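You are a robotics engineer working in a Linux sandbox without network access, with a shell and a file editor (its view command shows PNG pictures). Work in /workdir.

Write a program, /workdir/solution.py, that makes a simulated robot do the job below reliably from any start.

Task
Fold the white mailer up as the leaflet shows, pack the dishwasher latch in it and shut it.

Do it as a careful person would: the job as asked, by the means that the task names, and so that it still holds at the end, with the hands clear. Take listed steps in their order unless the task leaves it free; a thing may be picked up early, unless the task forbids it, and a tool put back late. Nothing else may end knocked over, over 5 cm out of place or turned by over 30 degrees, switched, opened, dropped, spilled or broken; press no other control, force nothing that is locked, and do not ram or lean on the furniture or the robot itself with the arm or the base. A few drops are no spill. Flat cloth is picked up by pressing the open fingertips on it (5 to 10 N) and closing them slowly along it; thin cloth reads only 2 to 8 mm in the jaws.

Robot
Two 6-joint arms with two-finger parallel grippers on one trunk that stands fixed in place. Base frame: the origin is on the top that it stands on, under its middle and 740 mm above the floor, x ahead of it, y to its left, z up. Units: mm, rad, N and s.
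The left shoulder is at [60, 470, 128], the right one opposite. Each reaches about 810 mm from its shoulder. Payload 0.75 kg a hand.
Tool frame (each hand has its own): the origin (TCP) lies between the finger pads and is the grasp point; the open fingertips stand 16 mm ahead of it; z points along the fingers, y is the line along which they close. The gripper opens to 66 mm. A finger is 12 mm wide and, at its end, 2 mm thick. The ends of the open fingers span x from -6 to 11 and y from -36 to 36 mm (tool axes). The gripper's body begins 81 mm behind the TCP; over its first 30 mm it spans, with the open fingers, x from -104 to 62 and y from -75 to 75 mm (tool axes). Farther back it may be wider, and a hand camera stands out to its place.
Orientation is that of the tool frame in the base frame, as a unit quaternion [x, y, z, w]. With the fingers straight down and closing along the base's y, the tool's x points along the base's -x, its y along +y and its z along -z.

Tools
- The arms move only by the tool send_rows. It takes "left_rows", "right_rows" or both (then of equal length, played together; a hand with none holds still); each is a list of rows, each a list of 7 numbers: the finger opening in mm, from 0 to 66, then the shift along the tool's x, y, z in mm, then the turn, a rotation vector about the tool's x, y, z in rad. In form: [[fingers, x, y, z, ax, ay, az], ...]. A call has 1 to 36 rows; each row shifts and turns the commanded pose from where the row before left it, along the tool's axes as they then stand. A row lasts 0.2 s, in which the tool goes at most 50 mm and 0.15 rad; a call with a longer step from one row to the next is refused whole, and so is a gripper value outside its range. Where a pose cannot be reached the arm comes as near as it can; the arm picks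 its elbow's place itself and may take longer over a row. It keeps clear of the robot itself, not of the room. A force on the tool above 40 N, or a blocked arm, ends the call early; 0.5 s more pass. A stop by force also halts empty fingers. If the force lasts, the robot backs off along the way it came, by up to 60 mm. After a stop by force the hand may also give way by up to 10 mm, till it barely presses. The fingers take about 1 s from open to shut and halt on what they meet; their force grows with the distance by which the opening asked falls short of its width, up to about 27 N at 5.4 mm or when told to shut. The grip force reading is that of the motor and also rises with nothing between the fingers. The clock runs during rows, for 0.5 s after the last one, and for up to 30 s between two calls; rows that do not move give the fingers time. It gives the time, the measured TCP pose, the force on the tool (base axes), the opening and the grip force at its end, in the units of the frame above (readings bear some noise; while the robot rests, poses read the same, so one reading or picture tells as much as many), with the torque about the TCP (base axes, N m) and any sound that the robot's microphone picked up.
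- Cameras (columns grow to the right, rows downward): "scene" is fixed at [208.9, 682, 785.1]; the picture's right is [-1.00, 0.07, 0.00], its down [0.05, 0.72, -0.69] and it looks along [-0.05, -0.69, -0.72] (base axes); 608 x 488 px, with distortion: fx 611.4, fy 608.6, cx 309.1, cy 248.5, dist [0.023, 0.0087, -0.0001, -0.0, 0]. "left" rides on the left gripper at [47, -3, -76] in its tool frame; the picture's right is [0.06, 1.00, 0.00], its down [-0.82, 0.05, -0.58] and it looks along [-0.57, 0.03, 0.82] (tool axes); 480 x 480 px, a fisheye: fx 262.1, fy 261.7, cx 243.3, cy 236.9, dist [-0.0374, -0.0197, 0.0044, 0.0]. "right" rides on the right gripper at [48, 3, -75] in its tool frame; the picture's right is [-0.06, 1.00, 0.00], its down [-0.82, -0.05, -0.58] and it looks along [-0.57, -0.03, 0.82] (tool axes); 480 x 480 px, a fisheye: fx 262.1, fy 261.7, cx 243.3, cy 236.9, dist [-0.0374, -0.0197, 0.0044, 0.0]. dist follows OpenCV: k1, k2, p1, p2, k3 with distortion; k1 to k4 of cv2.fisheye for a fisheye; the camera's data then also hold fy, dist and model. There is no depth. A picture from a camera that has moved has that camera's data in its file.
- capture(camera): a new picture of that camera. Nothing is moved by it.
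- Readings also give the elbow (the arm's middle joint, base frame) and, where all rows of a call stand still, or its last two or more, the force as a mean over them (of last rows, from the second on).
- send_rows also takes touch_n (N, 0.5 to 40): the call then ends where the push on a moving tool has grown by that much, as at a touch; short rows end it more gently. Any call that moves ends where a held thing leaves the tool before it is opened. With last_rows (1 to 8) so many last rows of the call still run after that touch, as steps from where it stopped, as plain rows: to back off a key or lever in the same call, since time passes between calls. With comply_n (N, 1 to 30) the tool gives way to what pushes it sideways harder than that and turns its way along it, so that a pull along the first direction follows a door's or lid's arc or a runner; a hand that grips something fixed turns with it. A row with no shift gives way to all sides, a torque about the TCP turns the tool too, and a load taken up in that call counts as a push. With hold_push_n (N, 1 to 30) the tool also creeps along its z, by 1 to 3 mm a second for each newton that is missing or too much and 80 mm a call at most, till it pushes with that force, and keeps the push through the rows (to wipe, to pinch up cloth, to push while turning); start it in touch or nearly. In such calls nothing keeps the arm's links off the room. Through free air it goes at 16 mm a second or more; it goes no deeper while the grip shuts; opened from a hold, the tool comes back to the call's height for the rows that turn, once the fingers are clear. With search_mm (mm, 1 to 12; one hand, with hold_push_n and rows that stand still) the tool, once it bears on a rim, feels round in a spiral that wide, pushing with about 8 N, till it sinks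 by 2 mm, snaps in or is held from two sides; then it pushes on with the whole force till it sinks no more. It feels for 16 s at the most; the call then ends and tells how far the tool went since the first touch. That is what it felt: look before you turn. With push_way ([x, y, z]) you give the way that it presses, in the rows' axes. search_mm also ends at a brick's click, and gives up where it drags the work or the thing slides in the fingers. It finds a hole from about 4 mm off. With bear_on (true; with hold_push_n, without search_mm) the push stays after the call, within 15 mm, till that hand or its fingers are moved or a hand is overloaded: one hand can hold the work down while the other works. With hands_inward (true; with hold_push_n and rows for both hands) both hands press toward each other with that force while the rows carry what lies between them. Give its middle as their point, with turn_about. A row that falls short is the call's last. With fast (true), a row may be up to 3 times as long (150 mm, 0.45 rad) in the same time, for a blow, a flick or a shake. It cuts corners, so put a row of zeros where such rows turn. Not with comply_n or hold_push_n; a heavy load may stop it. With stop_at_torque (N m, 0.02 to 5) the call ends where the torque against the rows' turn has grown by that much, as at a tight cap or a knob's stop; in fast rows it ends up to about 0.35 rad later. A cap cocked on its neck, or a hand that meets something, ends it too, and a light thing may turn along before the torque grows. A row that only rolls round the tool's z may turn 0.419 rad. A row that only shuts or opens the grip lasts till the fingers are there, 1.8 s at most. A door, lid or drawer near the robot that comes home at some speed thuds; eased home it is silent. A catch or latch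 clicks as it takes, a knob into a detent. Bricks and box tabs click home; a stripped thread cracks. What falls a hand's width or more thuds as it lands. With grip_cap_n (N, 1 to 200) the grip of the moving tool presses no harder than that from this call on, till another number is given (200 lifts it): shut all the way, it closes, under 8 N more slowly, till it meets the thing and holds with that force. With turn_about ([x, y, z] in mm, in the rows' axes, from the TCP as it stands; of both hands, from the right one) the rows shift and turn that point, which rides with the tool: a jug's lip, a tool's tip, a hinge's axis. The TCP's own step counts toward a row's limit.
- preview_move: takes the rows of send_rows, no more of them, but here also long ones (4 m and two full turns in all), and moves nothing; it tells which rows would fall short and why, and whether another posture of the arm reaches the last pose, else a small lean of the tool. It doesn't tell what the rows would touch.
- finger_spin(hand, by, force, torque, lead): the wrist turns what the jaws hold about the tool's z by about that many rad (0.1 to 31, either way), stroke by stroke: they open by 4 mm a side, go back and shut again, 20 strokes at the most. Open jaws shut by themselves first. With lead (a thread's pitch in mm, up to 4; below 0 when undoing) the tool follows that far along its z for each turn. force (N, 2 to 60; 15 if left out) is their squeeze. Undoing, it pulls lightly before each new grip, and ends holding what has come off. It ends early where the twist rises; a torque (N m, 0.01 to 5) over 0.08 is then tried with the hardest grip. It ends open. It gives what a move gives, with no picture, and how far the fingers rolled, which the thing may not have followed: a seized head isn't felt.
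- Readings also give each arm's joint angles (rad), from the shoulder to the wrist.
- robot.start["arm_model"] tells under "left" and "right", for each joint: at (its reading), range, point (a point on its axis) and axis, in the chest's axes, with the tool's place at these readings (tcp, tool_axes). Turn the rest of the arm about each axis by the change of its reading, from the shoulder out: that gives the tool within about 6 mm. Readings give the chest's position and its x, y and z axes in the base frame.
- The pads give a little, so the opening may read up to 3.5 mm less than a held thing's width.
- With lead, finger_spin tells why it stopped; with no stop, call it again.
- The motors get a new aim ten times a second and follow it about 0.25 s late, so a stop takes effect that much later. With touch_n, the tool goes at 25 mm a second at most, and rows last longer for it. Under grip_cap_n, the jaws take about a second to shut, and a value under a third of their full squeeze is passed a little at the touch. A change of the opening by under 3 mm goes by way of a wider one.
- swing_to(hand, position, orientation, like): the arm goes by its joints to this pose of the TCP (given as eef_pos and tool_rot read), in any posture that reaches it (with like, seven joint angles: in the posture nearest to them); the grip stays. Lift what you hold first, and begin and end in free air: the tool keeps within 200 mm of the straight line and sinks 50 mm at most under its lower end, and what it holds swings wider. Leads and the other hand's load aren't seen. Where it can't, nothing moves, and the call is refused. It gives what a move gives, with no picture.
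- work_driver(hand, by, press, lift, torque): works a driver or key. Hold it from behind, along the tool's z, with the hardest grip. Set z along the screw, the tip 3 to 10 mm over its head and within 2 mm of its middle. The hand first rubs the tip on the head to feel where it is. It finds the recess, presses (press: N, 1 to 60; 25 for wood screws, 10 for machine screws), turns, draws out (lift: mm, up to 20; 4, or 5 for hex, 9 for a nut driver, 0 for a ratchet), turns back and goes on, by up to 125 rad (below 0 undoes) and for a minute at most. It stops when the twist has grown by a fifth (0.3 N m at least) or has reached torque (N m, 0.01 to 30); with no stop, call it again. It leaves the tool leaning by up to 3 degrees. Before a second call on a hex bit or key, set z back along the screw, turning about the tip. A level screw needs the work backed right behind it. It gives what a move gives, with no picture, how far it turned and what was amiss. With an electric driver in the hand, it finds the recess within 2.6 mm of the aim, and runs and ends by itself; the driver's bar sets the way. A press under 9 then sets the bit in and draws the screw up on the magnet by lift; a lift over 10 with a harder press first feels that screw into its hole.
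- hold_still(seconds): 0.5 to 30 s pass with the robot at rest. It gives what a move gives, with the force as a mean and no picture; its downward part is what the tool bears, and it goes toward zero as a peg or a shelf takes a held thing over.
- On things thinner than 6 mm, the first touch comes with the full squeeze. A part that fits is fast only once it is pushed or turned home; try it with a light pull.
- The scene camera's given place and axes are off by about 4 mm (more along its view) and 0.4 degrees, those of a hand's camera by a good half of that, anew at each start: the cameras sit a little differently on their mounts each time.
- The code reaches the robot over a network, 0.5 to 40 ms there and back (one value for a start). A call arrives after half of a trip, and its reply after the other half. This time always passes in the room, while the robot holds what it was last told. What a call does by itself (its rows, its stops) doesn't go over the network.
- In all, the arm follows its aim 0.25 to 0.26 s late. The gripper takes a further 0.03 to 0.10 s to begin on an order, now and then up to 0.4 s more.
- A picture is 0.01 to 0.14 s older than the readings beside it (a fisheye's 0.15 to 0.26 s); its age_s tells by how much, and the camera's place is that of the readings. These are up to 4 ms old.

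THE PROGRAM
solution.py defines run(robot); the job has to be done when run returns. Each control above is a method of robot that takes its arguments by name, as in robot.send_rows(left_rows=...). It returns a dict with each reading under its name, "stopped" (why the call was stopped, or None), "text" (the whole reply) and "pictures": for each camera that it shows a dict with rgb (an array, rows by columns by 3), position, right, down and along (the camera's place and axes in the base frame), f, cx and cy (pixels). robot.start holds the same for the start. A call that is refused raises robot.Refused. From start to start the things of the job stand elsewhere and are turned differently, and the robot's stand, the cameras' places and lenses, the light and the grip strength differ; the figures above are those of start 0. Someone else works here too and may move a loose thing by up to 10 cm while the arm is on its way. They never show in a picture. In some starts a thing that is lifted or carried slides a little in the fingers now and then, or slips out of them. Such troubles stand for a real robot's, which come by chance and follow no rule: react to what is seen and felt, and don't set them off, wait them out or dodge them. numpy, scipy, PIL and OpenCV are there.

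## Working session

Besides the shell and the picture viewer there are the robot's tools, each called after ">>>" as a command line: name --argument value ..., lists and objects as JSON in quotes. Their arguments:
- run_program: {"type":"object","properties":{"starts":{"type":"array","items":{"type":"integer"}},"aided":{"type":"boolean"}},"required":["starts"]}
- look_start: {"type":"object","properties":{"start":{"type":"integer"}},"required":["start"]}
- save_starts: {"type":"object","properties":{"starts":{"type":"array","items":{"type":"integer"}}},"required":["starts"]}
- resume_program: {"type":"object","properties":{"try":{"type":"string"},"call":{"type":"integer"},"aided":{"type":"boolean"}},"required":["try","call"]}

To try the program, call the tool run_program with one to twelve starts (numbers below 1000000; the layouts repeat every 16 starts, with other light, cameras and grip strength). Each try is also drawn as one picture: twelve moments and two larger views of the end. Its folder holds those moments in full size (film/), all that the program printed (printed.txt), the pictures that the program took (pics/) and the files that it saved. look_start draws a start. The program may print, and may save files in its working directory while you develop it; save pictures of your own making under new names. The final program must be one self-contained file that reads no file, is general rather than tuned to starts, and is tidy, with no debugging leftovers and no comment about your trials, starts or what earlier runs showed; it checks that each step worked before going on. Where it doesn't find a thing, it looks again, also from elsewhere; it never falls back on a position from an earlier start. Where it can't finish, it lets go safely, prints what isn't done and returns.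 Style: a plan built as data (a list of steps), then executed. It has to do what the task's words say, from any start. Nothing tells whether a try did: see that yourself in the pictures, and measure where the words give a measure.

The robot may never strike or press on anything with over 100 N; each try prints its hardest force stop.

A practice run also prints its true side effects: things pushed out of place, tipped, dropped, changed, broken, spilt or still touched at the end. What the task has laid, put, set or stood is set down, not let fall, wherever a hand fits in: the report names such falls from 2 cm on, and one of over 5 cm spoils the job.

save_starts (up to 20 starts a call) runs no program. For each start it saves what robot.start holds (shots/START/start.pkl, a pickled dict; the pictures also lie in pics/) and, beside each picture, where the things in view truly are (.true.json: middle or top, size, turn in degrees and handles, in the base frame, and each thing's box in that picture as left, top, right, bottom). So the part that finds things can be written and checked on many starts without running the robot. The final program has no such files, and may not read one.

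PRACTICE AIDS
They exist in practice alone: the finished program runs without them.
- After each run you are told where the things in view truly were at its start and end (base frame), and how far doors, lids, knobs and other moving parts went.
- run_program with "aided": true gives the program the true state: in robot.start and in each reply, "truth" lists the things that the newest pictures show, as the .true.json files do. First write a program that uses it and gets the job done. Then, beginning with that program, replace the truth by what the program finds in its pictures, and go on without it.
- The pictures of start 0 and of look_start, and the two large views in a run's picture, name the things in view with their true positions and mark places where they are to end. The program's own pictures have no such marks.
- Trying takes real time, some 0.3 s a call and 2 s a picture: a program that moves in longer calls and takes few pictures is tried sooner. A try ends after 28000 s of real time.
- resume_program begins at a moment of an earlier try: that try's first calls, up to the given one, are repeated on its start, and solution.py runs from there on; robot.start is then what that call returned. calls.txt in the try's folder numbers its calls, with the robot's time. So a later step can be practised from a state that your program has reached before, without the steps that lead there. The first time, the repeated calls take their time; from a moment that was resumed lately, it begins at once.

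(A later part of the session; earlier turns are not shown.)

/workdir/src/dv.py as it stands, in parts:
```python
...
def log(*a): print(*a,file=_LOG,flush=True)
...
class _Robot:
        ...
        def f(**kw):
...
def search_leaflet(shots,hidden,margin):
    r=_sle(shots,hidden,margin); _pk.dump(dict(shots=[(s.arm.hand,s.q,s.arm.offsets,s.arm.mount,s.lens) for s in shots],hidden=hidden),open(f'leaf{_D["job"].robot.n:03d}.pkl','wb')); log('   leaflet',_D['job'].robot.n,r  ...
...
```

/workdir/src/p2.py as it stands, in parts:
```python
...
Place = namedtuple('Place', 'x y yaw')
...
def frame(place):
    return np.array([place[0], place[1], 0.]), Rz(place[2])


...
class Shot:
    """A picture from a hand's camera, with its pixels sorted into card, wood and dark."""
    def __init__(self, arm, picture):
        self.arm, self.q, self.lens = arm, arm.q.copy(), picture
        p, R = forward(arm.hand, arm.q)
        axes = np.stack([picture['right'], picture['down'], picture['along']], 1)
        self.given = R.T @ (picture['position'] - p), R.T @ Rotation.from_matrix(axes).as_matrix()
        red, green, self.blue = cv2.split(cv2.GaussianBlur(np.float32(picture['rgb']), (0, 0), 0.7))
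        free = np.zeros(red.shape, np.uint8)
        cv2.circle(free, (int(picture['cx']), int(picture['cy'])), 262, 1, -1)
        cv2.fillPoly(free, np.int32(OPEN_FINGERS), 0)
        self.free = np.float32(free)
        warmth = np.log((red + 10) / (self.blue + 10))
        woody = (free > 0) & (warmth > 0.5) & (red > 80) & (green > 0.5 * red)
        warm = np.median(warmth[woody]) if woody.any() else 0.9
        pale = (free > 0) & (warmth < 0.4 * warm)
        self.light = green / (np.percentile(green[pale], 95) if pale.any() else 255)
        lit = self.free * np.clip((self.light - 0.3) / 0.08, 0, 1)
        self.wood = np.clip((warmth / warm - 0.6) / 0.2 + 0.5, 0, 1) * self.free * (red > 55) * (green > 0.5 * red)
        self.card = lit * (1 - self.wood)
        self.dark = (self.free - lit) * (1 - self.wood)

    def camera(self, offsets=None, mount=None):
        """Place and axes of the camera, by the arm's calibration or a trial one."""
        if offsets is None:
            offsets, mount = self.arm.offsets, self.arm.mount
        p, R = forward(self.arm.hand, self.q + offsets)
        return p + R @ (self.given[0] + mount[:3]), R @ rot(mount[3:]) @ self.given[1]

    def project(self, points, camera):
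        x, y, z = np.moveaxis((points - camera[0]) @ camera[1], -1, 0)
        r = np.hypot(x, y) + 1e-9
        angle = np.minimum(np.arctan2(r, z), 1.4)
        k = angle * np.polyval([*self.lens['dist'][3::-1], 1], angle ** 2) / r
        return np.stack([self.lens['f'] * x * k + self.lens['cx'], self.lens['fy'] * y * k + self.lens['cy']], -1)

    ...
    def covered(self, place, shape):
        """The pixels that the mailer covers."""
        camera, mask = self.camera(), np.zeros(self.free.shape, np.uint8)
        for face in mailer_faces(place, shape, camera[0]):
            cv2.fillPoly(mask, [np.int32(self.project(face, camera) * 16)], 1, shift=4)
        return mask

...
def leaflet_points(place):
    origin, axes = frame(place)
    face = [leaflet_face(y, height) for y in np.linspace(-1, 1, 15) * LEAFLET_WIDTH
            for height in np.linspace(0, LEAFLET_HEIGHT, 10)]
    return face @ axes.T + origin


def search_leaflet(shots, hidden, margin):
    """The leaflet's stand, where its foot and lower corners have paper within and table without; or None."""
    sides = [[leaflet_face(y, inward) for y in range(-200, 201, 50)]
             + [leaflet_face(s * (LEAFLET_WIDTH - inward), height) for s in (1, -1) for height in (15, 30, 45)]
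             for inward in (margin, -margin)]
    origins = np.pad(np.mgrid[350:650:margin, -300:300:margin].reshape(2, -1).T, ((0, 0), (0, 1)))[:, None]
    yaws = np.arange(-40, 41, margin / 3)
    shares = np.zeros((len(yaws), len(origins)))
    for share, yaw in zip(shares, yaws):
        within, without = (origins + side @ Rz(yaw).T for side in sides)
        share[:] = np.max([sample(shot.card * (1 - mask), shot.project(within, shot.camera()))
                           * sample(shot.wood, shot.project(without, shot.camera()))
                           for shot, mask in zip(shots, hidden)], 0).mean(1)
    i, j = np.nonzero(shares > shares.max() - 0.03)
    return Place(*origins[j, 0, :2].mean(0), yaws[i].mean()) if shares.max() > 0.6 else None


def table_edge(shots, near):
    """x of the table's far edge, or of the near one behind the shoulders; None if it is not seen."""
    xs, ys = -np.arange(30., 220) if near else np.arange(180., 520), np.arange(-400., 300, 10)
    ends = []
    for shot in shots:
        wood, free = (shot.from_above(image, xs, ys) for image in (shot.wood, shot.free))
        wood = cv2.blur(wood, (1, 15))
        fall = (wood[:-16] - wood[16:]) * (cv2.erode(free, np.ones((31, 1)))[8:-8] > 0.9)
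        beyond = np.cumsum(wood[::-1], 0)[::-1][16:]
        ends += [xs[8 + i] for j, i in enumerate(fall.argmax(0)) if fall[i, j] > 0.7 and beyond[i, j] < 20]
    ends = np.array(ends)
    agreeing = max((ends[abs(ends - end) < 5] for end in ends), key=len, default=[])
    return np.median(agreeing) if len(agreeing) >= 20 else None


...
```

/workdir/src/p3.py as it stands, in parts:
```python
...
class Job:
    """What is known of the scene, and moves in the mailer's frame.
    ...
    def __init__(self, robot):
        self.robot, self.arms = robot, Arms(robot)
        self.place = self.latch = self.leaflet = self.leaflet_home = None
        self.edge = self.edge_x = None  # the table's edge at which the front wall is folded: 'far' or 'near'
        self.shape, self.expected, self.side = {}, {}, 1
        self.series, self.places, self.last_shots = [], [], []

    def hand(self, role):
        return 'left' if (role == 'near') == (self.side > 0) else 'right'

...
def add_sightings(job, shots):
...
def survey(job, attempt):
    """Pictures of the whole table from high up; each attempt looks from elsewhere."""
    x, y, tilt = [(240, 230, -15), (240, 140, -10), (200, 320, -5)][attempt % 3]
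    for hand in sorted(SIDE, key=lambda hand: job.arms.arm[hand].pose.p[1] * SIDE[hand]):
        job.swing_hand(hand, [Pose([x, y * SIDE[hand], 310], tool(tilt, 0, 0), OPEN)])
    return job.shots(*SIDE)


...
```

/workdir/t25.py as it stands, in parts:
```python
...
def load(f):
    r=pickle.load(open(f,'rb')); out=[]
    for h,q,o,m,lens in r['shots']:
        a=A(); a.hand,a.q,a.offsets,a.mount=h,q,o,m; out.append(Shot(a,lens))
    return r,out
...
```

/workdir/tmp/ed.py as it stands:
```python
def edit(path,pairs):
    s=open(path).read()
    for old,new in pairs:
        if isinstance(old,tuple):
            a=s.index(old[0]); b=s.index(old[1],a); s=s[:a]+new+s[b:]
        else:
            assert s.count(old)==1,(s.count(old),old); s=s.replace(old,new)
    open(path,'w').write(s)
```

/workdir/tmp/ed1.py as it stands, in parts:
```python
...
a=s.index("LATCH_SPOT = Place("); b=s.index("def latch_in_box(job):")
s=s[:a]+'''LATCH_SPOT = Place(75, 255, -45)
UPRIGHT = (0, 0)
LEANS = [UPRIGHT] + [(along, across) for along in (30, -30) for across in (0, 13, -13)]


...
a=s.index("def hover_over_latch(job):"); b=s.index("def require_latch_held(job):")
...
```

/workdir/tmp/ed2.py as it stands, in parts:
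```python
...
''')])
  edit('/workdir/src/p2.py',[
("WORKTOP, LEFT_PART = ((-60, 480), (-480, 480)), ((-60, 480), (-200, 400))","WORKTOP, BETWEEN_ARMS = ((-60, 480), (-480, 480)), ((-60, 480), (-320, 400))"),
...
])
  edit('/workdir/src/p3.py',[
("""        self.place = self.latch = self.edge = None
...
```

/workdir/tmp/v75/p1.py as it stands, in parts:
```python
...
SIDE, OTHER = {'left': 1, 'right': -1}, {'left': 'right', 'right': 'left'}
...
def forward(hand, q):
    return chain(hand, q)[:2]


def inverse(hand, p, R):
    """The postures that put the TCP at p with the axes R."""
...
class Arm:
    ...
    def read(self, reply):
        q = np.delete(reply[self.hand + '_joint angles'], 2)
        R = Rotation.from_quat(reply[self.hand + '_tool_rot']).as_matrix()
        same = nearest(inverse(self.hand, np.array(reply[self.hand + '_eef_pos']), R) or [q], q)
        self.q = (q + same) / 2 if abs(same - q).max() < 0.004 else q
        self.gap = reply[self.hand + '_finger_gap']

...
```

```bash
cd /workdir && cat > t28.py <<'E'
import sys,pickle,glob,json,os,numpy as np,time
from PIL import Image
exec(''.join(open(f'/workdir/src/{f}.py').read() for f in('p1','p2','p2b','p3')))
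D=sys.argv[1]
S=pickle.load(open('/workdir/shots/12/start.pkl','rb')); MOUNT={}
for h in SIDE:
    c=S['pictures'][h]; R=Rotation.from_quat(S[h+'_tool_rot']).as_matrix(); A=np.stack([c['right'],c['down'],c['along']],1)
    MOUNT[h]=R.T@(np.array(c['position'])-S[h+'_eef_pos']),R.T@Rotation.from_matrix(A).as_matrix()
class F: start=S
job=Job(F())
def shot(f):
    h='left' if 'left' in os.path.basename(f) else 'right'; c=json.load(open(f)); c['rgb']=np.array(Image.open(f[:-4]+'png').convert('RGB')); c['position']=np.array(c['position'])
    R=Rotation.from_matrix(np.stack([c['right'],c['down'],c['along']],1)).as_matrix()@MOUNT[h][1].T; arm=job.arms.arm[h]
    arm.q=max(inverse(h,c['position']-R@MOUNT[h][0],R),key=lambda q:-abs(q[3])); return Shot(arm,c)
FILES=[f for f in sorted(glob.glob(D+'/pics/*.json')) if not os.path.basename(f).startswith('000')]
shots=[shot(f) for f in FILES[:2]]
share,job.place=max(map(search_blank,shots)); print(share,job.place); job.series,job.places=[[]],[job.place]; add_sightings(job,shots); print(job.place)
t=time.time(); print('leaflet',search_leaflet(shots,[s.covered(job.place,{}) for s in shots],15),time.time()-t)
rest=[shot(f) for f in FILES[2:21]]
for s in rest: m=add_sightings(job,[s])
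print(job.place,m.round(1))
t=time.time(); print('leaflet',search_leaflet(shots,[s.covered(job.place,{}) for s in shots],6),time.time()-t)
print('edge',table_edge(shots+rest[-2:],True),table_edge(shots,True),table_edge(shots+rest,True)); print('latch',max(map(search_latch,shots+rest[-2:])))
ims=[]
for s in shots:
    im=s.lens['rgb'].copy()
    for p in s.project(leaflet_points(Place(459,30,-16)),s.camera()): cv2.circle(im,tuple(np.int32(p)),1,(255,0,0),-1)
    for p in s.project(np.array([(-85,y,0) for y in range(-400,400,20)]),s.camera()): cv2.circle(im,tuple(np.int32(p)),1,(0,0,255),-1)
    ims.append(im)
Image.fromarray(np.hstack(ims)).save('tmp/a.png')
E
python3 t28.py runs/075_start84
```

```text
0.6597651839256287 Place(x=np.float64(132.0), y=np.float64(222.0), yaw=150)
Place(x=np.float64(127.86016196771827), y=np.float64(210.2423394665596), yaw=np.float64(146.30093035196023))
leaflet Place(x=np.float64(485.0), y=np.float64(30.0), yaw=np.float64(-5.0)) 0.04969167709350586
Place(x=np.float64(125.96966805290101), y=np.float64(217.6872694238013), yaw=np.float64(144.38238272421455)) [ 1.3  1.4  1.1  1.7  0.7  0.6  0.8  0.7  0.8  0.8  0.5  1.2  1.8 36.8
  2.5 38.4  3.2  1.9  1.6  1.   4.1]
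leaflet None 0.49617791175842285
edge -71.0 None -68.0
latch (0.514369547367096, Place(x=np.float64(123.0), y=np.float64(-176.0), yaw=-135))
```

View /workdir/tmp/a.png

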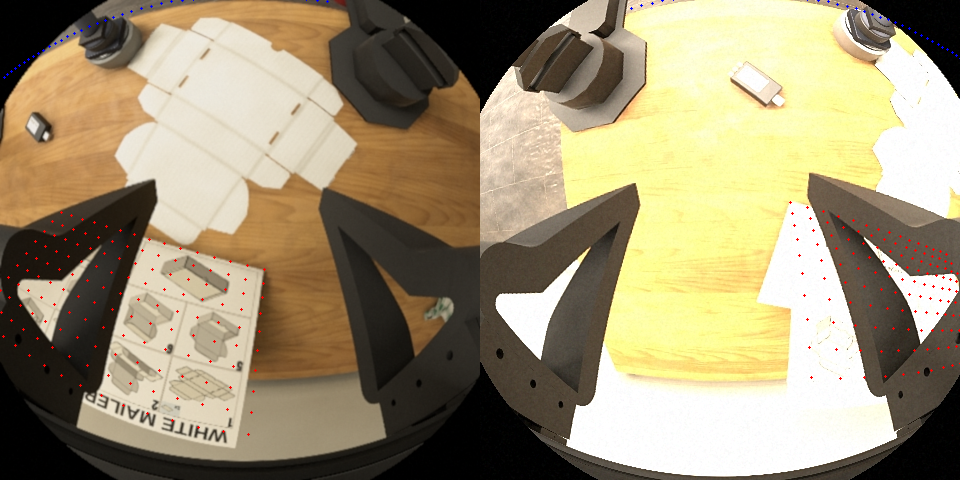

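```bash
cd /workdir && cat >> t28.py <<'E'
src=open('/workdir/src/p2.py').read(); a=src.index('def search_leaflet'); b=src.index('def table_edge'); exec(src[a:b].replace("if shares.max() > 0.6 else None",", shares.max()"))
more=[shot(f) for f in FILES if os.path.basename(f)[:3] in('091','092','175','176')]
for m in (15,10,6):
    for ss in (shots,shots+more): print(m,len(ss),search_leaflet(ss,[s.covered(job.place,{}) for s in ss],m))
print([np.round(forward(s.arm.hand,s.q)[0]) for s in more],[np.degrees(a.offsets).round(1) for a in job.arms.arm.values()])
Image.fromarray(np.hstack([np.uint8(np.stack([s.wood,s.card,s.dark],-1)*255) for s in shots]+[rest[-1].lens['rgb']])).save('tmp/a.png')
E
python3 t28.py runs/075_start84 | tail -7
```

```text
15 2 (Place(x=np.float64(475.0), y=np.float64(25.0), yaw=np.float64(-10.0)), np.float64(0.6091017127037048))
15 6 (Place(x=np.float64(509.375), y=np.float64(-1.875), yaw=np.float64(-15.0)), np.float64(0.6666666865348816))
10 2 (Place(x=np.float64(520.0), y=np.float64(55.0), yaw=np.float64(5.000000000000032)), np.float64(0.5333333611488342))
10 6 (Place(x=np.float64(505.0), y=np.float64(-7.5), yaw=np.float64(-19.16666666666665)), np.float64(0.6666666865348816))
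6 2 (Place(x=np.float64(458.0), y=np.float64(25.2), yaw=np.float64(-16.0)), np.float64(0.4777499735355377))
6 6 (Place(x=np.float64(499.0), y=np.float64(-8.0), yaw=np.float64(-21.666666666666668)), np.float64(0.6666666865348816))
[array([252., 231., 323.]), array([ 248., -223.,  324.]), array([252., 231., 323.]), array([ 248., -224.,  324.])] [array([-0.2, -0.5,  0.4,  1.4, -0.1, -3.8]), array([-0.7,  0.6, -0.5, -0.1,  2. , -0.8])]
```

View /workdir/tmp/a.png

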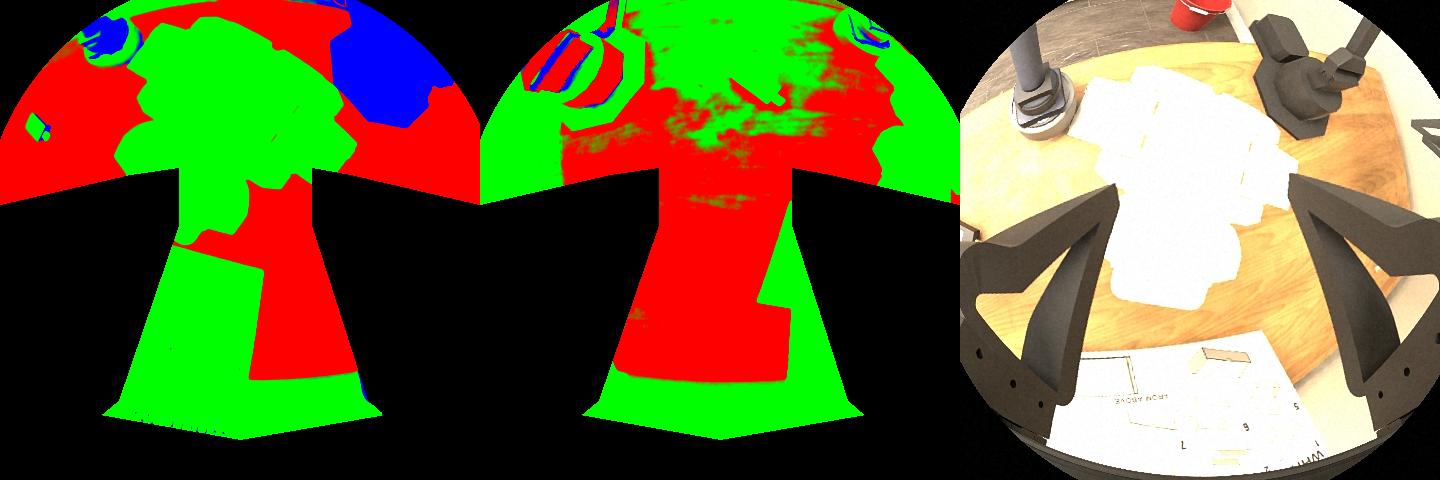

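```bash
cd /workdir && python3 -c "
from PIL import Image; import numpy as np
D='runs/075_start84/pics/'
Image.fromarray(np.hstack([np.array(Image.open(D+f).convert('RGB')) for f in('004_left.png','091_left.png','175_left.png')])).save('tmp/a.png')
a=np.array(Image.open(D+'005_right.png').convert('RGB')).astype(int)
for p in((40,230),(120,230),(60,260),(250,220),(300,180),(100,440),(300,320),(100,30)): print(p,a[p[0]-3:p[0]+3,p[1]-3:p[1]+3].mean((0,1)).round())
"
```

```text
(40, 230) [254. 254. 203.]
(120, 230) [254. 254. 180.]
(60, 260) [254. 254. 208.]
(250, 220) [255. 254. 148.]
(300, 180) [254. 254. 163.]
(100, 440) [250. 248. 229.]
(300, 320) [254. 254. 254.]
(100, 30) [248. 233. 209.]
```

View /workdir/tmp/a.png

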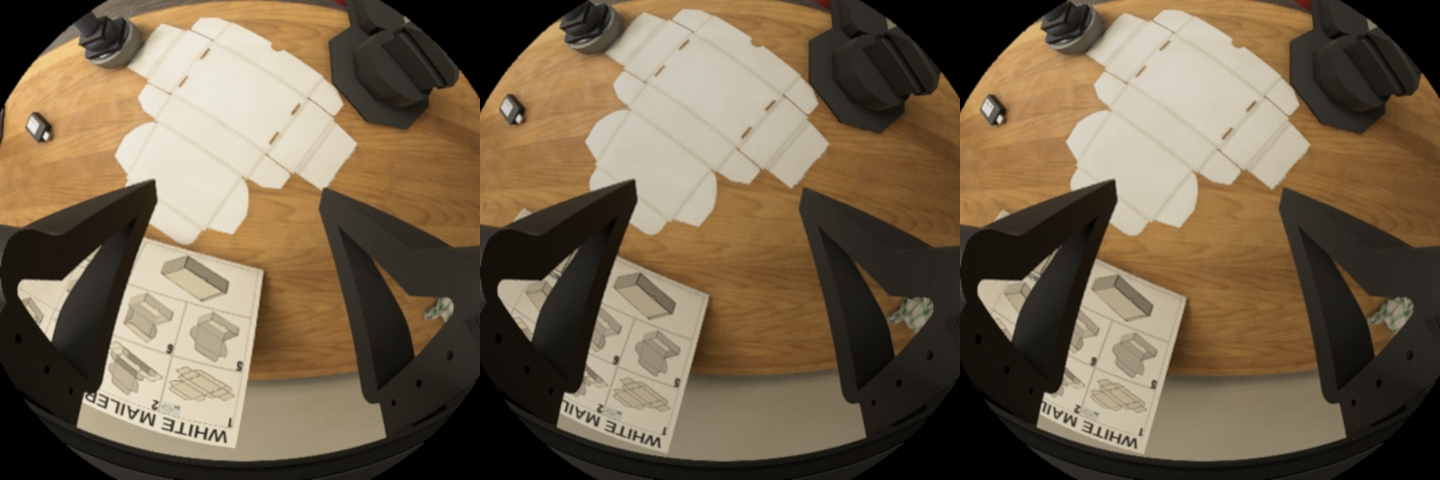

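```bash
cd /workdir && cat > t29.py <<'E'
import glob,numpy as np,os
from PIL import Image
for D in sorted(glob.glob('runs/07[0-5]_*')):
    o=[]
    for h in('left','right'):
        fs=sorted(glob.glob(f'{D}/pics/*_{h}.png'))[1:12:2]; v=[]
        for f in fs:
            a=np.array(Image.open(f).convert('RGB')).astype(float)[20:170,100:380].reshape(-1,3); w=np.log((a[:,0]+10)/(a[:,2]+10))
            pale=(w<.35)&(a[:,1]>.75*np.percentile(a[:,1],98))&(a[:,1]<248)
            v.append(((a[:,1]>250).mean(),((a[:,1]>250)&(a[:,2]<222)).mean(),np.median(a[pale,2]/a[pale,1]) if pale.any() else np.nan))
        if v: v=np.array(v); o.append('%s sat %.2f woodsat %.2f b/g %.2f'%(h[0],v[:,0].max(),v[:,1].max(),np.nanmedian(v[:,2])))
    print(D[5:],*o)
E
python3 t29.py 2>/dev/null | awk '{ if ($4>0.05 || $11>0.05 || $8<0.87 || $15<0.87) print; n++ } END {print n}'
python3 - <<'E'
import sys; sys.path.insert(0,'/workdir/tmp')
from ed import edit
edit('/workdir/src/p3.py',[("""    shots = []
    for attempt in range(3):
        shots += survey(job, attempt)
        seen""","""    shots = []
    for attempt in (1, 0, 2):
        shots += survey(job, attempt)
        seen""")])
edit('/workdir/src/p2.py',[("if shares.max() > 0.6 else None","if shares.max() > 0.55 else None")])
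E
```

```text
070_start28 l sat 0.09 woodsat 0.00 b/g 0.94 r sat 0.21 woodsat 0.00 b/g 0.85
071_start17 l sat 0.15 woodsat 0.00 b/g 0.93 r sat 0.03 woodsat 0.00 b/g 0.99
072_start32 l sat 0.68 woodsat 0.00 b/g 0.95 r sat 0.62 woodsat 0.00 b/g 0.93
072_start34 l sat 0.60 woodsat 0.00 b/g 0.89 r sat 0.76 woodsat 0.06 b/g 0.88
072_start35 l sat 0.71 woodsat 0.00 b/g 0.93 r sat 0.72 woodsat 0.00 b/g 0.92
072_start37 l sat 0.34 woodsat 0.00 b/g 0.93 r sat 0.00 woodsat 0.00 b/g 0.95
072_start38 l sat 0.00 woodsat 0.00 b/g 0.93 r sat 0.78 woodsat 0.00 b/g 0.89
072_start39 l sat 0.61 woodsat 0.00 b/g 0.94 r sat 0.09 woodsat 0.00 b/g 0.96
072_start40 l sat 0.71 woodsat 0.00 b/g 0.92 r sat 0.68 woodsat 0.00 b/g 0.91
072_start41 l sat 0.21 woodsat 0.00 b/g 0.89 r sat 0.00 woodsat 0.00 b/g 0.93
072_start43 l sat 0.02 woodsat 0.00 b/g 0.93 r sat 0.59 woodsat 0.00 b/g 0.93
072_start44 l sat 0.63 woodsat 0.00 b/g 0.90 r sat 0.81 woodsat 0.00 b/g 0.92
072_start47 l sat 0.01 woodsat 0.00 b/g 0.92 r sat 0.21 woodsat 0.00 b/g 0.95
073_start48 l sat 0.69 woodsat 0.00 b/g 0.89 r sat 0.12 woodsat 0.00 b/g 0.90
073_start51 l sat 0.40 woodsat 0.00 b/g 0.97 r sat 0.68 woodsat 0.00 b/g 0.94
073_start53 l sat 0.00 woodsat 0.00 b/g 0.96 r sat 0.47 woodsat 0.00 b/g 0.91
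073_start54 l sat 0.05 woodsat 0.00 b/g 0.92 r sat 0.64 woodsat 0.00 b/g 0.90
073_start55 l sat 0.63 woodsat 0.01 b/g 0.88 r sat 0.00 woodsat 0.00 b/g 0.92
073_start56 l sat 0.00 woodsat 0.00 b/g 0.99 r sat 0.63 woodsat 0.00 b/g 0.96
073_start58 l sat 0.23 woodsat 0.00 b/g 0.91 r sat 0.71 woodsat 0.01 b/g 0.88
073_start59 l sat 0.00 woodsat 0.00 b/g 0.95 r sat 0.59 woodsat 0.00 b/g 0.96
073_start61 l sat 0.58 woodsat 0.00 b/g 0.97 r sat 0.75 woodsat 0.00 b/g 0.95
073_start62 l sat 0.59 woodsat 0.00 b/g 0.95 r sat 0.56 woodsat 0.00 b/g 0.93
073_start63 l sat 0.54 woodsat 0.00 b/g 0.92 r sat 0.71 woodsat 0.00 b/g 0.89
074_start53 l sat 0.00 woodsat 0.00 b/g 0.96 r sat 0.47 woodsat 0.00 b/g 0.91
074_start54 l sat 0.05 woodsat 0.00 b/g 0.92 r sat 0.64 woodsat 0.00 b/g 0.90
074_start56 l sat 0.00 woodsat 0.00 b/g 0.99 r sat 0.63 woodsat 0.00 b/g 0.96
074_start58 l sat 0.25 woodsat 0.00 b/g 0.91 r sat 0.71 woodsat 0.01 b/g 0.88
074_start61 l sat 0.58 woodsat 0.00 b/g 0.97 r sat 0.75 woodsat 0.00 b/g 0.95
074_start64 l sat 0.52 woodsat 0.00 b/g 0.93 r sat 0.45 woodsat 0.00 b/g 0.92
074_start66 l sat 0.60 woodsat 0.00 b/g 0.96 r sat 0.35 woodsat 0.00 b/g 0.93
074_start67 l sat 0.01 woodsat 0.00 b/g 0.96 r sat 0.24 woodsat 0.00 b/g 0.98
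074_start71 l sat 0.44 woodsat 0.00 b/g 0.88 r sat 0.78 woodsat 0.02 b/g 0.87
074_start76 l sat 0.00 woodsat 0.00 b/g 0.93 r sat 0.76 woodsat 0.01 b/g 0.91
074_start78 l sat 0.47 woodsat 0.00 b/g 1.00 r sat 0.11 woodsat 0.00 b/g 0.95
075_start80 l sat 0.67 woodsat 0.00 b/g 0.96 r sat 0.67 woodsat 0.00 b/g 0.91
075_start82 l sat 0.00 woodsat 0.00 b/g 0.94 r sat 0.82 woodsat 0.00 b/g 0.89
075_start83 l sat 0.61 woodsat 0.01 b/g 0.89 r sat 0.11 woodsat 0.00 b/g 0.93
075_start84 l sat 0.00 woodsat 0.00 b/g 0.90 r sat 0.85 woodsat 0.71 b/g 0.83
075_start87 l sat 0.00 woodsat 0.00 b/g 0.94 r sat 0.54 woodsat 0.00 b/g 0.91
075_start88 l sat 0.83 woodsat 0.00 b/g 0.90 r sat 0.76 woodsat 0.01 b/g 0.88
075_start89 l sat 0.51 woodsat 0.00 b/g 0.92 r sat 0.53 woodsat 0.00 b/g 0.94
075_start90 l sat 0.58 woodsat 0.00 b/g 0.95 r sat 0.78 woodsat 0.00 b/g 0.92
075_start91 l sat 0.00 woodsat 0.00 b/g 0.95 r sat 0.32 woodsat 0.00 b/g 0.95
075_start92 l sat 0.28 woodsat 0.00 b/g 0.95 r sat 0.10 woodsat 0.00 b/g 0.94
075_start94 l sat 0.01 woodsat 0.00 b/g 0.93 r sat 0.77 woodsat 0.00 b/g 0.91
075_start95 l sat 0.35 woodsat 0.00 b/g 0.89 r sat 0.76 woodsat 0.00 b/g 0.94
50
```

```bash
cd /workdir && python3 - <<'E'
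import sys; sys.path.insert(0,'/workdir/tmp')
from ed import edit
edit('/workdir/src/p2.py',[("""        self.wood = np.clip((warmth / warm - 0.6) / 0.2 + 0.5, 0, 1) * self.free * (red > 55) * (green > 0.5 * red)
""","""        brown = np.clip((warmth / warm - 0.6) / 0.2 + 0.5, 0, 1) * (red > 55) * (green > 0.5 * red)
        yellow = np.clip((218 - self.blue) / 12, 0, 1) * (green > 252)  # overexposed wood
        self.wood = self.free * np.maximum(brown, yellow)
""")])
E
./mk.sh 0 10; python3 dry4.py 4 -85 3 | cut -c1-150
```

```text
  0 _fm 14 views
0 _fm                  card 7                                                 
1 carry_leaflet        swingr 17 card 7 rowsl -8 rowsr -6                     
2 slide_to_edge                                                               
```

>>> run_program --starts '[4,20,84]' --aided true

```text
start 4: the program ran to its end; ended at 162 s after 125 calls; force stops 0; side effects: none; picture: runs/076_start4/film.png
truly, at the start (base frame, mm): white mailer middle [128.0, 219.0, 2.0], turned -125.0 degrees; dishwasher latch middle [124.0, -192.0, 12.0], turned 49.0 degrees; white mailer inside top [132.0, 216.0, 3.0], turned -125.0 degrees; white mailer left inner wall middle [230.0, 362.0, 2.0], turned to 0.0 degrees (shut 90.0, open 0.0); white mailer left wall top middle [214.0, 339.0, 2.0], turned to 0.0 degrees (shut 90.0, open 0.0); white mailer left back ear middle [260.0, 265.0, 2.0], turned to 0.0 degrees (shut 90.0, open 0.0); white mailer left outer wall middle [197.0, 316.0, 2.0], turned to -0.0 degrees (shut 90.0, open 0.0); white mailer left lid wing middle [320.0, 206.0, 2.0], turned to 0.0 degrees (shut 90.0, open 0.0); white mailer left front ear middle [129.0, 359.0, 2.0], turned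 to -0.0 degrees (shut 90.0, open 0.0); white mailer back wall middle [195.0, 171.0, 2.0], turned to -0.0 degrees (shut 90.0, open 0.0); white mailer lid middle [261.0, 125.0, 2.0], turned to -0.0 degrees (shut 90.0, open 0.0); white mailer tuck flap middle [324.0, 80.0, 2.0], turned to -0.0 degrees (shut 90.0, open 0.0); mailer leaflet middle [459.0, 30.0, 133.0], turned -106.0 degrees; white mailer front wall middle [62.0, 266.0, 2.0], turned to 0.0 degrees (shut 90.0, open 0.0)
truly, at the end (base frame, mm): white mailer middle [112.0, 224.0, 2.0], turned -124.0 degrees; dishwasher latch middle [124.0, -192.0, 12.0], turned 49.0 degrees; white mailer inside top [116.0, 222.0, 3.0], turned -124.0 degrees; mailer leaflet middle [510.0, -41.0, 133.0], turned -87.0 degrees; white mailer left lid wing middle [305.0, 214.0, 2.0], turned to 0.0 degrees (shut 90.0, open 0.0); white mailer tuck flap middle [310.0, 89.0, 2.0], turned to -0.0 degrees (shut 90.0, open 0.0); white mailer lid middle [247.0, 132.0, 2.0], turned to 0.0 degrees (shut 90.0, open 0.0); white mailer left back ear middle [244.0, 273.0, 2.0], turned to 0.0 degrees (shut 90.0, open 0.0); white mailer back wall middle [180.0, 178.0, 2.0], turned to -0.0 degrees (shut 90.0, open 0.0); white mailer right lid wing middle [191.0, 49.0, 2.0], turned to 0.0 degrees (shut 90.0, open 0.0); white mailer left inner wall middle [212.0, 370.0, 2.0], turned to 0.0 degrees (shut 90.0, open 0.0); white mailer left wall top middle [196.0, 346.0, 2.0], turned to 0.0 degrees (shut 90.0, open 0.0); white mailer left outer wall middle [180.0, 322.0, 2.0], turned to 0.0 degrees (shut 90.0, open 0.0)
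truly, parts that move: white mailer left inner wall turns from 90 (shut) to 0 (open) degrees: 0 at the start, 0 to 0 on the way, 0 at the end; white mailer left wall top turns from 90 (shut) to 0 (open) degrees: 0 at the start, 0 to 0 on the way, 0 at the end; white mailer left back ear turns from 90 (shut) to 0 (open) degrees: 0 at the start, 0 to 0 on the way, 0 at the end; white mailer left outer wall turns from 90 (shut) to 0 (open) degrees: -0 at the start, -0 to -0 on the way, 0 at the end; white mailer left lid wing turns from 90 (shut) to 0 (open) degrees: 0 at the start, 0 to 0 on the way, 0 at the end; white mailer left front ear turns from 90 (shut) to 0 (open) degrees: -0 at the start, -0 to -0 on the way, 0 at the end; white mailer back wall turns from 90 (shut) to 0 (open) degrees: -0 at the start, -0 to -0 on the way, -0 at the end; white mailer lid turns from 90 (shut) to 0 (open) degrees: -0 at the start, -0 to -0 on the way, 0 at the end
Trying to move the leaflet farther off: the leaflet is not in the fingers.
Trying to move the leaflet farther off: the leaflet is not in the fingers.
Trying to move the leaflet farther off: the leaflet is not in the fingers.
Not done: move the leaflet farther off; slide the blank to the edge of the table; put the latch aside; fold the front wall up; bring the blank round; turn the lid to the right hand; fold the back wall up; turn the left side to the hands; fold the left ears in; crease the left wall; roll the left wall over; lock the left wall; turn the right side to the hands; fold the right ears in; crease the right wall; roll the right wall over; lock the right wall; fold the right wing in; turn the left side to the hands; fold the left wing in; pack the latch; crease the lid; shut the lid; put the leaflet back
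The job is not finished.

start 20: the program ran to its end; ended at 163 s after 125 calls; force stops 0; side effects: none; picture: runs/076_start20/film.png
truly, at the start (base frame, mm): white mailer middle [128.0, 219.0, 2.0], turned -125.0 degrees; dishwasher latch middle [124.0, -192.0, 12.0], turned 49.0 degrees; white mailer inside top [132.0, 216.0, 3.0], turned -125.0 degrees; white mailer left inner wall middle [230.0, 362.0, 2.0], turned to 0.0 degrees (shut 90.0, open 0.0); white mailer left wall top middle [214.0, 339.0, 2.0], turned to 0.0 degrees (shut 90.0, open 0.0); white mailer left outer wall middle [197.0, 316.0, 2.0], turned to -0.0 degrees (shut 90.0, open 0.0); white mailer left back ear middle [260.0, 265.0, 2.0], turned to 0.0 degrees (shut 90.0, open 0.0); white mailer left front ear middle [129.0, 359.0, 2.0], turned to -0.0 degrees (shut 90.0, open 0.0); white mailer left lid wing middle [320.0, 206.0, 2.0], turned to 0.0 degrees (shut 90.0, open 0.0); white mailer back wall middle [195.0, 171.0, 2.0], turned to -0.0 degrees (shut 90.0, open 0.0); white mailer front wall middle [62.0, 266.0, 2.0], turned to 0.0 degrees (shut 90.0, open 0.0); white mailer lid middle [261.0, 125.0, 2.0], turned to -0.0 degrees (shut 90.0, open 0.0); white mailer tuck flap middle [324.0, 80.0, 2.0], turned to -0.0 degrees (shut 90.0, open 0.0)
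truly, at the end (base frame, mm): white mailer middle [112.0, 224.0, 2.0], turned -124.0 degrees; dishwasher latch middle [124.0, -192.0, 12.0], turned 49.0 degrees; white mailer inside top [115.0, 222.0, 3.0], turned -124.0 degrees; mailer leaflet middle [509.0, -41.0, 133.0], turned -87.0 degrees; white mailer left lid wing middle [304.0, 214.0, 2.0], turned to 0.0 degrees (shut 90.0, open 0.0); white mailer tuck flap middle [309.0, 89.0, 2.0], turned to -0.0 degrees (shut 90.0, open 0.0); white mailer lid middle [246.0, 132.0, 2.0], turned to -0.0 degrees (shut 90.0, open 0.0); white mailer left back ear middle [243.0, 273.0, 2.0], turned to 0.0 degrees (shut 90.0, open 0.0); white mailer back wall middle [180.0, 178.0, 2.0], turned to -0.0 degrees (shut 90.0, open 0.0); white mailer right lid wing middle [190.0, 49.0, 2.0], turned to 0.0 degrees (shut 90.0, open 0.0); white mailer left inner wall middle [212.0, 370.0, 2.0], turned to -0.0 degrees (shut 90.0, open 0.0); white mailer left wall top middle [196.0, 346.0, 2.0], turned to -0.0 degrees (shut 90.0, open 0.0); white mailer left outer wall middle [179.0, 322.0, 2.0], turned to 0.0 degrees (shut 90.0, open 0.0)
truly, parts that move: white mailer left inner wall turns from 90 (shut) to 0 (open) degrees: 0 at the start, 0 to 0 on the way, -0 at the end; white mailer left wall top turns from 90 (shut) to 0 (open) degrees: 0 at the start, 0 to 0 on the way, -0 at the end; white mailer left outer wall turns from 90 (shut) to 0 (open) degrees: -0 at the start, -0 to -0 on the way, 0 at the end; white mailer left back ear turns from 90 (shut) to 0 (open) degrees: 0 at the start, 0 to 0 on the way, 0 at the end; white mailer left front ear turns from 90 (shut) to 0 (open) degrees: -0 at the start, -0 to -0 on the way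, 0 at the end; white mailer left lid wing turns from 90 (shut) to 0 (open) degrees: 0 at the start, 0 to 0 on the way, 0 at the end; white mailer back wall turns from 90 (shut) to 0 (open) degrees: -0 at the start, -0 to -0 on the way, -0 at the end; white mailer front wall turns from 90 (shut) to 0 (open) degrees: 0 at the start, 0 to 0 on the way, 0 at the end
Trying to move the leaflet farther off: the leaflet is not in the fingers.
Trying to move the leaflet farther off: the leaflet is not in the fingers.
Trying to move the leaflet farther off: the leaflet is not in the fingers.
Not done: move the leaflet farther off; slide the blank to the edge of the table; put the latch aside; fold the front wall up; bring the blank round; turn the lid to the right hand; fold the back wall up; turn the left side to the hands; fold the left ears in; crease the left wall; roll the left wall over; lock the left wall; turn the right side to the hands; fold the right ears in; crease the right wall; roll the right wall over; lock the right wall; fold the right wing in; turn the left side to the hands; fold the left wing in; pack the latch; crease the lid; shut the lid; put the leaflet back
The job is not finished.

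start 84: the program ran to its end; ended at 159 s after 124 calls; force stops 0; side effects: none; picture: runs/076_start84/film.png
truly, at the start (base frame, mm): white mailer middle [128.0, 219.0, 2.0], turned -125.0 degrees; dishwasher latch middle [125.0, -192.0, 12.0], turned 49.0 degrees; white mailer inside top [132.0, 216.0, 3.0], turned -125.0 degrees; mailer leaflet middle [459.0, 30.0, 133.0], turned -106.0 degrees; white mailer tuck flap middle [323.0, 80.0, 2.0], turned to -0.0 degrees (shut 90.0, open 0.0); white mailer right lid wing middle [204.0, 42.0, 2.0], turned to 0.0 degrees (shut 90.0, open 0.0); white mailer lid middle [261.0, 125.0, 2.0], turned to -0.0 degrees (shut 90.0, open 0.0); white mailer right back ear middle [128.0, 78.0, 2.0], turned to 0.0 degrees (shut 90.0, open 0.0); white mailer back wall middle [195.0, 171.0, 2.0], turned to -0.0 degrees (shut 90.0, open 0.0); white mailer left lid wing middle [320.0, 206.0, 2.0], turned to 0.0 degrees (shut 90.0, open 0.0); white mailer right outer wall middle [60.0, 121.0, 2.0], turned to -0.0 degrees (shut 90.0, open 0.0); white mailer right wall top middle [43.0, 98.0, 2.0], turned to 0.0 degrees (shut 90.0, open 0.0); white mailer left back ear middle [260.0, 265.0, 2.0], turned to 0.0 degrees (shut 90.0, open 0.0); white mailer right inner wall middle [27.0, 75.0, 2.0], turned to 0.0 degrees (shut 90.0, open 0.0); white mailer left inner wall middle [230.0, 362.0, 2.0], turned to 0.0 degrees (shut 90.0, open 0.0); white mailer left wall top middle [214.0, 339.0, 2.0], turned to 0.0 degrees (shut 90.0, open 0.0)
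truly, at the end (base frame, mm): white mailer middle [128.0, 219.0, 2.0], turned -125.0 degrees; dishwasher latch middle [125.0, -192.0, 12.0], turned 49.0 degrees; white mailer inside top [132.0, 216.0, 3.0], turned -125.0 degrees; mailer leaflet middle [512.0, -55.0, 133.0], turned -91.0 degrees; white mailer left lid wing middle [320.0, 206.0, 2.0], turned to 0.0 degrees (shut 90.0, open 0.0); white mailer tuck flap middle [323.0, 80.0, 2.0], turned to -0.0 degrees (shut 90.0, open 0.0); white mailer lid middle [261.0, 125.0, 2.0], turned to -0.0 degrees (shut 90.0, open 0.0); white mailer left back ear middle [260.0, 265.0, 2.0], turned to 0.0 degrees (shut 90.0, open 0.0); white mailer back wall middle [195.0, 171.0, 2.0], turned to -0.0 degrees (shut 90.0, open 0.0); white mailer right lid wing middle [204.0, 42.0, 2.0], turned to 0.0 degrees (shut 90.0, open 0.0); white mailer left inner wall middle [230.0, 362.0, 2.0], turned to 0.0 degrees (shut 90.0, open 0.0); white mailer left wall top middle [214.0, 339.0, 2.0], turned to 0.0 degrees (shut 90.0, open 0.0); white mailer left outer wall middle [197.0, 316.0, 2.0], turned to -0.0 degrees (shut 90.0, open 0.0)
truly, parts that move: white mailer tuck flap turns from 90 (shut) to 0 (open) degrees: -0 at the start, -0 to -0 on the way, -0 at the end; white mailer right lid wing turns from 90 (shut) to 0 (open) degrees: 0 at the start, 0 to 0 on the way, 0 at the end; white mailer lid turns from 90 (shut) to 0 (open) degrees: -0 at the start, -0 to -0 on the way, -0 at the end; white mailer right back ear turns from 90 (shut) to 0 (open) degrees: 0 at the start, 0 to 0 on the way, 0 at the end; white mailer back wall turns from 90 (shut) to 0 (open) degrees: -0 at the start, -0 to -0 on the way, -0 at the end;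 white mailer left lid wing turns from 90 (shut) to 0 (open) degrees: 0 at the start, 0 to 0 on the way, 0 at the end; white mailer right outer wall turns from 90 (shut) to 0 (open) degrees: -0 at the start, -0 to -0 on the way, -0 at the end; white mailer right wall top turns from 90 (shut) to 0 (open) degrees: 0 at the start, 0 to 0 on the way, 0 at the end
Trying to move the leaflet farther off: the leaflet is not in the fingers.
Trying to move the leaflet farther off: the leaflet is not in the fingers.
Trying to move the leaflet farther off: the leaflet is not in the fingers.
Not done: move the leaflet farther off; slide the blank to the edge of the table; put the latch aside; fold the front wall up; bring the blank round; turn the lid to the right hand; fold the back wall up; turn the left side to the hands; fold the left ears in; crease the left wall; roll the left wall over; lock the left wall; turn the right side to the hands; fold the right ears in; crease the right wall; roll the right wall over; lock the right wall; fold the right wing in; turn the left side to the hands; fold the left wing in; pack the latch; crease the lid; shut the lid; put the leaflet back
The job is not finished.
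```

```bash
cd /workdir; for s in 4 84; do grep -v "latch " runs/076_start$s/log.txt | cut -c1-190 | head -36; echo; done; grep -o '"mailer leaflet[^}]*' runs/076_start4/pics/*.true.json 2>/dev/null | head -2
```

```text
-- 0 find the mailer and the latch, after call 0 edge None None leaflet None
   leaflet 10 (470.0 30.0 -15.0)
   calib 17 views, misfit max 1.5 (126.9 218.1 144.3) (-0.3 -0.3 0.4 1.4 -0.1 -3.8) (-0.7 0.7 -0.4 -0.0 1.9 -0.9)
   err (-1.1 -0.9 -0.7)
-- 1 move the leaflet farther off, after call 59 edge near -71.0 leaflet Place(x=np.float64(470.0), y=np.float64(30.0), yaw=np.float64(-15.0))
   leaflet 64 (458.0 24.0 -16.0)
     mv 70 l(17 31 -0)g66.0 r(16 -21 -0)g66.0
     mv 71 l(19 36 0)g0.0 r(17 -20 -0)g0.0
   FAILED 71 the leaflet is not in the fingers (119 222 145) 
     mv 77 l(-2 -0 -0)g66.0
     mv 81 r(-3 2 1)g66.0
   saw 84 q0.95 err (-2.0 0.9 -0.8) | true (112 224 146) 
-- 1 move the leaflet farther off, after call 84 edge near -71.0 leaflet Place(x=np.float64(458.0), y=np.float64(24.0), yaw=np.float64(-16.0))
   leaflet 89 (440.0 54.0 -16.0)
     mv 95 l(3 4 -1)g66.0 r(-1 0 1)g66.0
     mv 96 l(0 1 -1)g0.0 r(1 1 -0)g0.0
   FAILED 96 the leaflet is not in the fingers (112 224 146) 
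     mv 103 l(1 0 1)g66.0
     mv 107 r(-2 1 1)g66.0
   saw 110 q0.96 err (-1.7 1.0 -0.8) | true (112 224 146) 
-- 1 move the leaflet farther off, after call 110 edge near -71.0 leaflet Place(x=np.float64(440.0), y=np.float64(54.0), yaw=np.float64(-16.0))
   leaflet 115 (494.0 -21.0 0.0)
     mv 120 l(3 6 1)g66.0 r(1 1 1)g66.0
     mv 121 l(2 0 1)g0.0 r(1 1 1)g0.0
   FAILED 121 the leaflet is not in the fingers (112 224 146) 
-- end after call 125 (112 224 146) 

-- 0 find the mailer and the latch, after call 0 edge None None leaflet None
   leaflet 10 (470.0 30.0 -15.0)
   calib 17 views, misfit max 1.7 (126.3 218.1 144.4) (-0.3 -0.4 0.4 1.4 -0.1 -3.8) (-0.7 0.9 -0.6 -0.0 1.9 -1.0)
   err (-1.7 -0.9 -0.6)
-- 1 move the leaflet farther off, after call 59 edge near -70.0 leaflet Place(x=np.float64(470.0), y=np.float64(30.0), yaw=np.float64(-15.0))
   leaflet 64 (458.0 27.0 -16.0)
     mv 70 l(3 5 -0)g66.0 r(-0 -0 0)g66.0
     mv 71 l(-1 0 -0)g0.0 r(1 1 0)g0.0
   FAILED 71 the leaflet is not in the fingers (128 219 145) 
     mv 78 l(1 0 1)g66.0
     mv 82 r(-3 1 1)g66.0
   saw 85 q0.96 err (-2.6 0.1 -0.6) | true (128 219 145) 
-- 1 move the leaflet farther off, after call 85 edge near -70.0 leaflet Place(x=np.float64(458.0), y=np.float64(27.0), yaw=np.float64(-16.0))
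   leaflet 90 (491.0 -21.0 -4.0)
     mv 95 l(-1 -1 -0)g66.0 r(-0 1 1)g66.0
     mv 96 l(-1 -2 0)g0.0 r(1 1 1)g0.0
   FAILED 96 the leaflet is not in the fingers (128 219 145) 
     mv 103 l(1 1 0)g66.0
     mv 106 r(-2 1 0)g66.0
   saw 109 q0.96 err (-2.8 0.2 -0.7) | true (128 219 145) 
-- 1 move the leaflet farther off, after call 109 edge near -70.0 leaflet Place(x=np.float64(491.0), y=np.float64(-21.0), yaw=np.float64(-4.0))
   leaflet 114 (500.0 -33.0 -4.0)
     mv 119 l(3 5 1)g66.0 r(0 -1 1)g66.0
     mv 120 l(1 -0 1)g0.0 r(3 -0 1)g0.0
   FAILED 120 the leaflet is not in the fingers (128 219 145) 
-- end after call 124 (128 219 145) 
```

View /workdir/runs/076_start4/film.png

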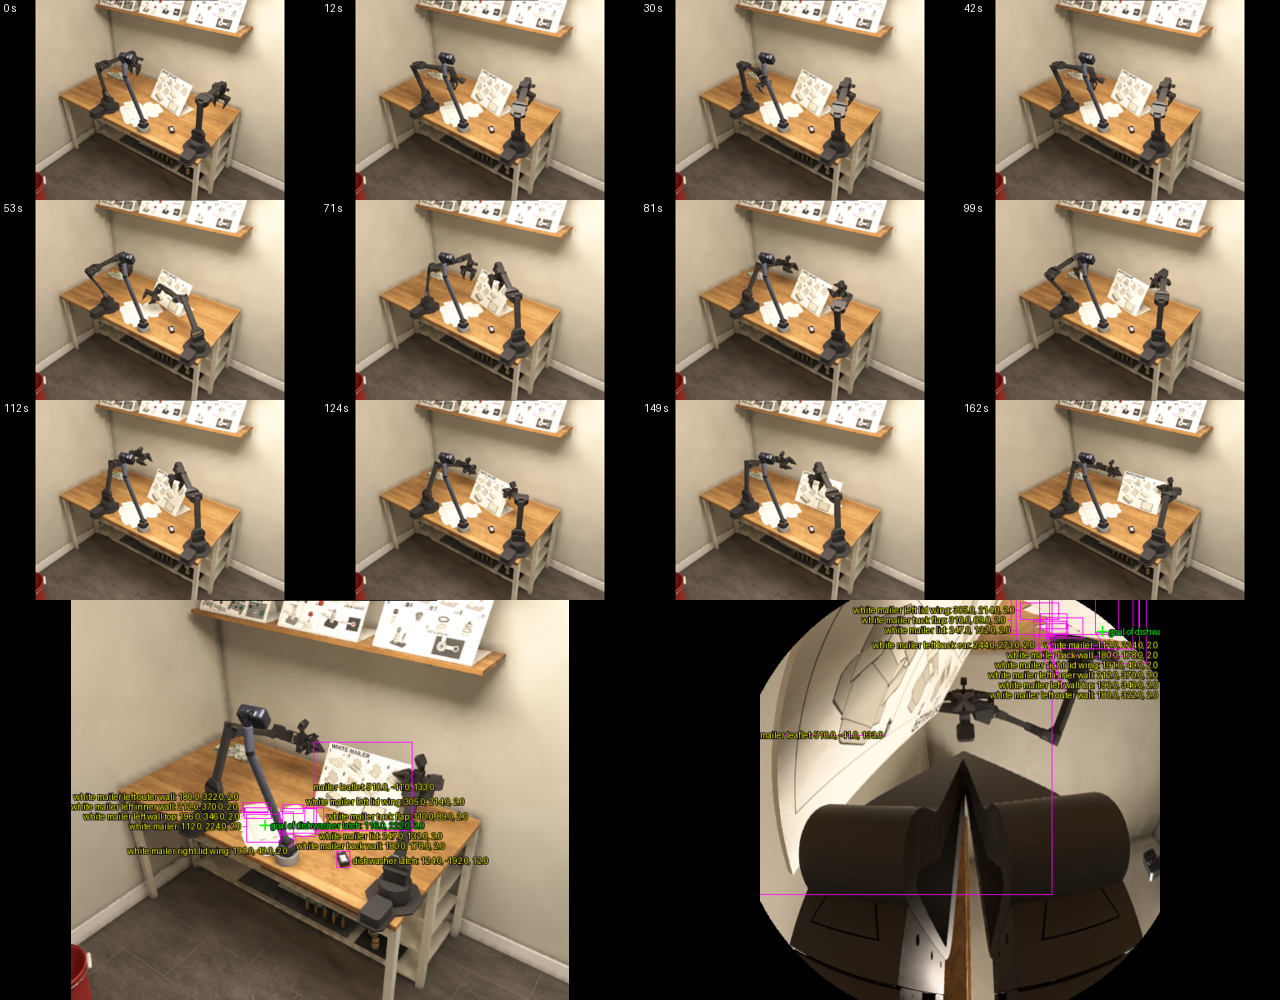

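```bash
cd /workdir && cat > t30.py <<'E'
import sys,pickle,numpy as np
from PIL import Image
exec(''.join(open(f'/workdir/src/{f}.py').read() for f in('p1','p2','p2b','p3')))
class A: pass
def load(f):
    out=[]
    for h,q,o,m,l in pickle.load(open(f,'rb'))['shots']:
        a=A(); a.hand,a.q,a.offsets,a.mount=h,q,o,m; out.append(Shot(a,l))
    return out
ss=load('runs/076_start4/leaf064.pkl')[:2]; ims=[]
o,R=frame((459,30,-16))
for s in ss:
    im=cv2.resize(s.lens['rgb'],None,fx=1.5,fy=1.5)
    for top,c in ((37.5,(255,0,0)),):
        P=np.vstack([np.linspace(a,b,20) for a,b in (((-96.5,210,0),(top,210,265)),((-96.5,-210,0),(top,-210,265)),((top,-210,265),(top,210,265)),((-96.5,-210,0),(-96.5,210,0)),((-96.5,-210,0),(96.5,-210,0)),((-96.5,210,0),(96.5,210,0)))])
        for p in s.project(P@R.T+o,s.camera()): cv2.circle(im,tuple(np.int32(p*1.5)),1,c,-1)
    ims.append(im)
Image.fromarray(np.hstack(ims)).save('tmp/a.png')
E
python3 t30.py; ls runs/076_start4/film; python3 -c "
from PIL import Image
import glob
a=Image.open('shots/4/pics/000_scene.png').crop((260,150,410,300)).resize((600,600),Image.LANCZOS); b=Image.open(sorted(glob.glob('runs/076_start4/film/*'))[6]); print(b.size); w,h=b.size
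b=b.crop((int(w*.38),int(h*.25),int(w*.75),int(h*.7))).resize((620,600),Image.LANCZOS); c=Image.new('RGB',(1220,600)); c.paste(a,(0,0)); c.paste(b,(600,0)); c.save('tmp/b.png')"
```

```text
00_0s.png
01_12s.png
02_30s.png
03_42s.png
04_53s.png
05_71s.png
06_81s.png
07_99s.png
08_112s.png
09_124s.png
10_149s.png
11_162s.png
(640, 400)
```

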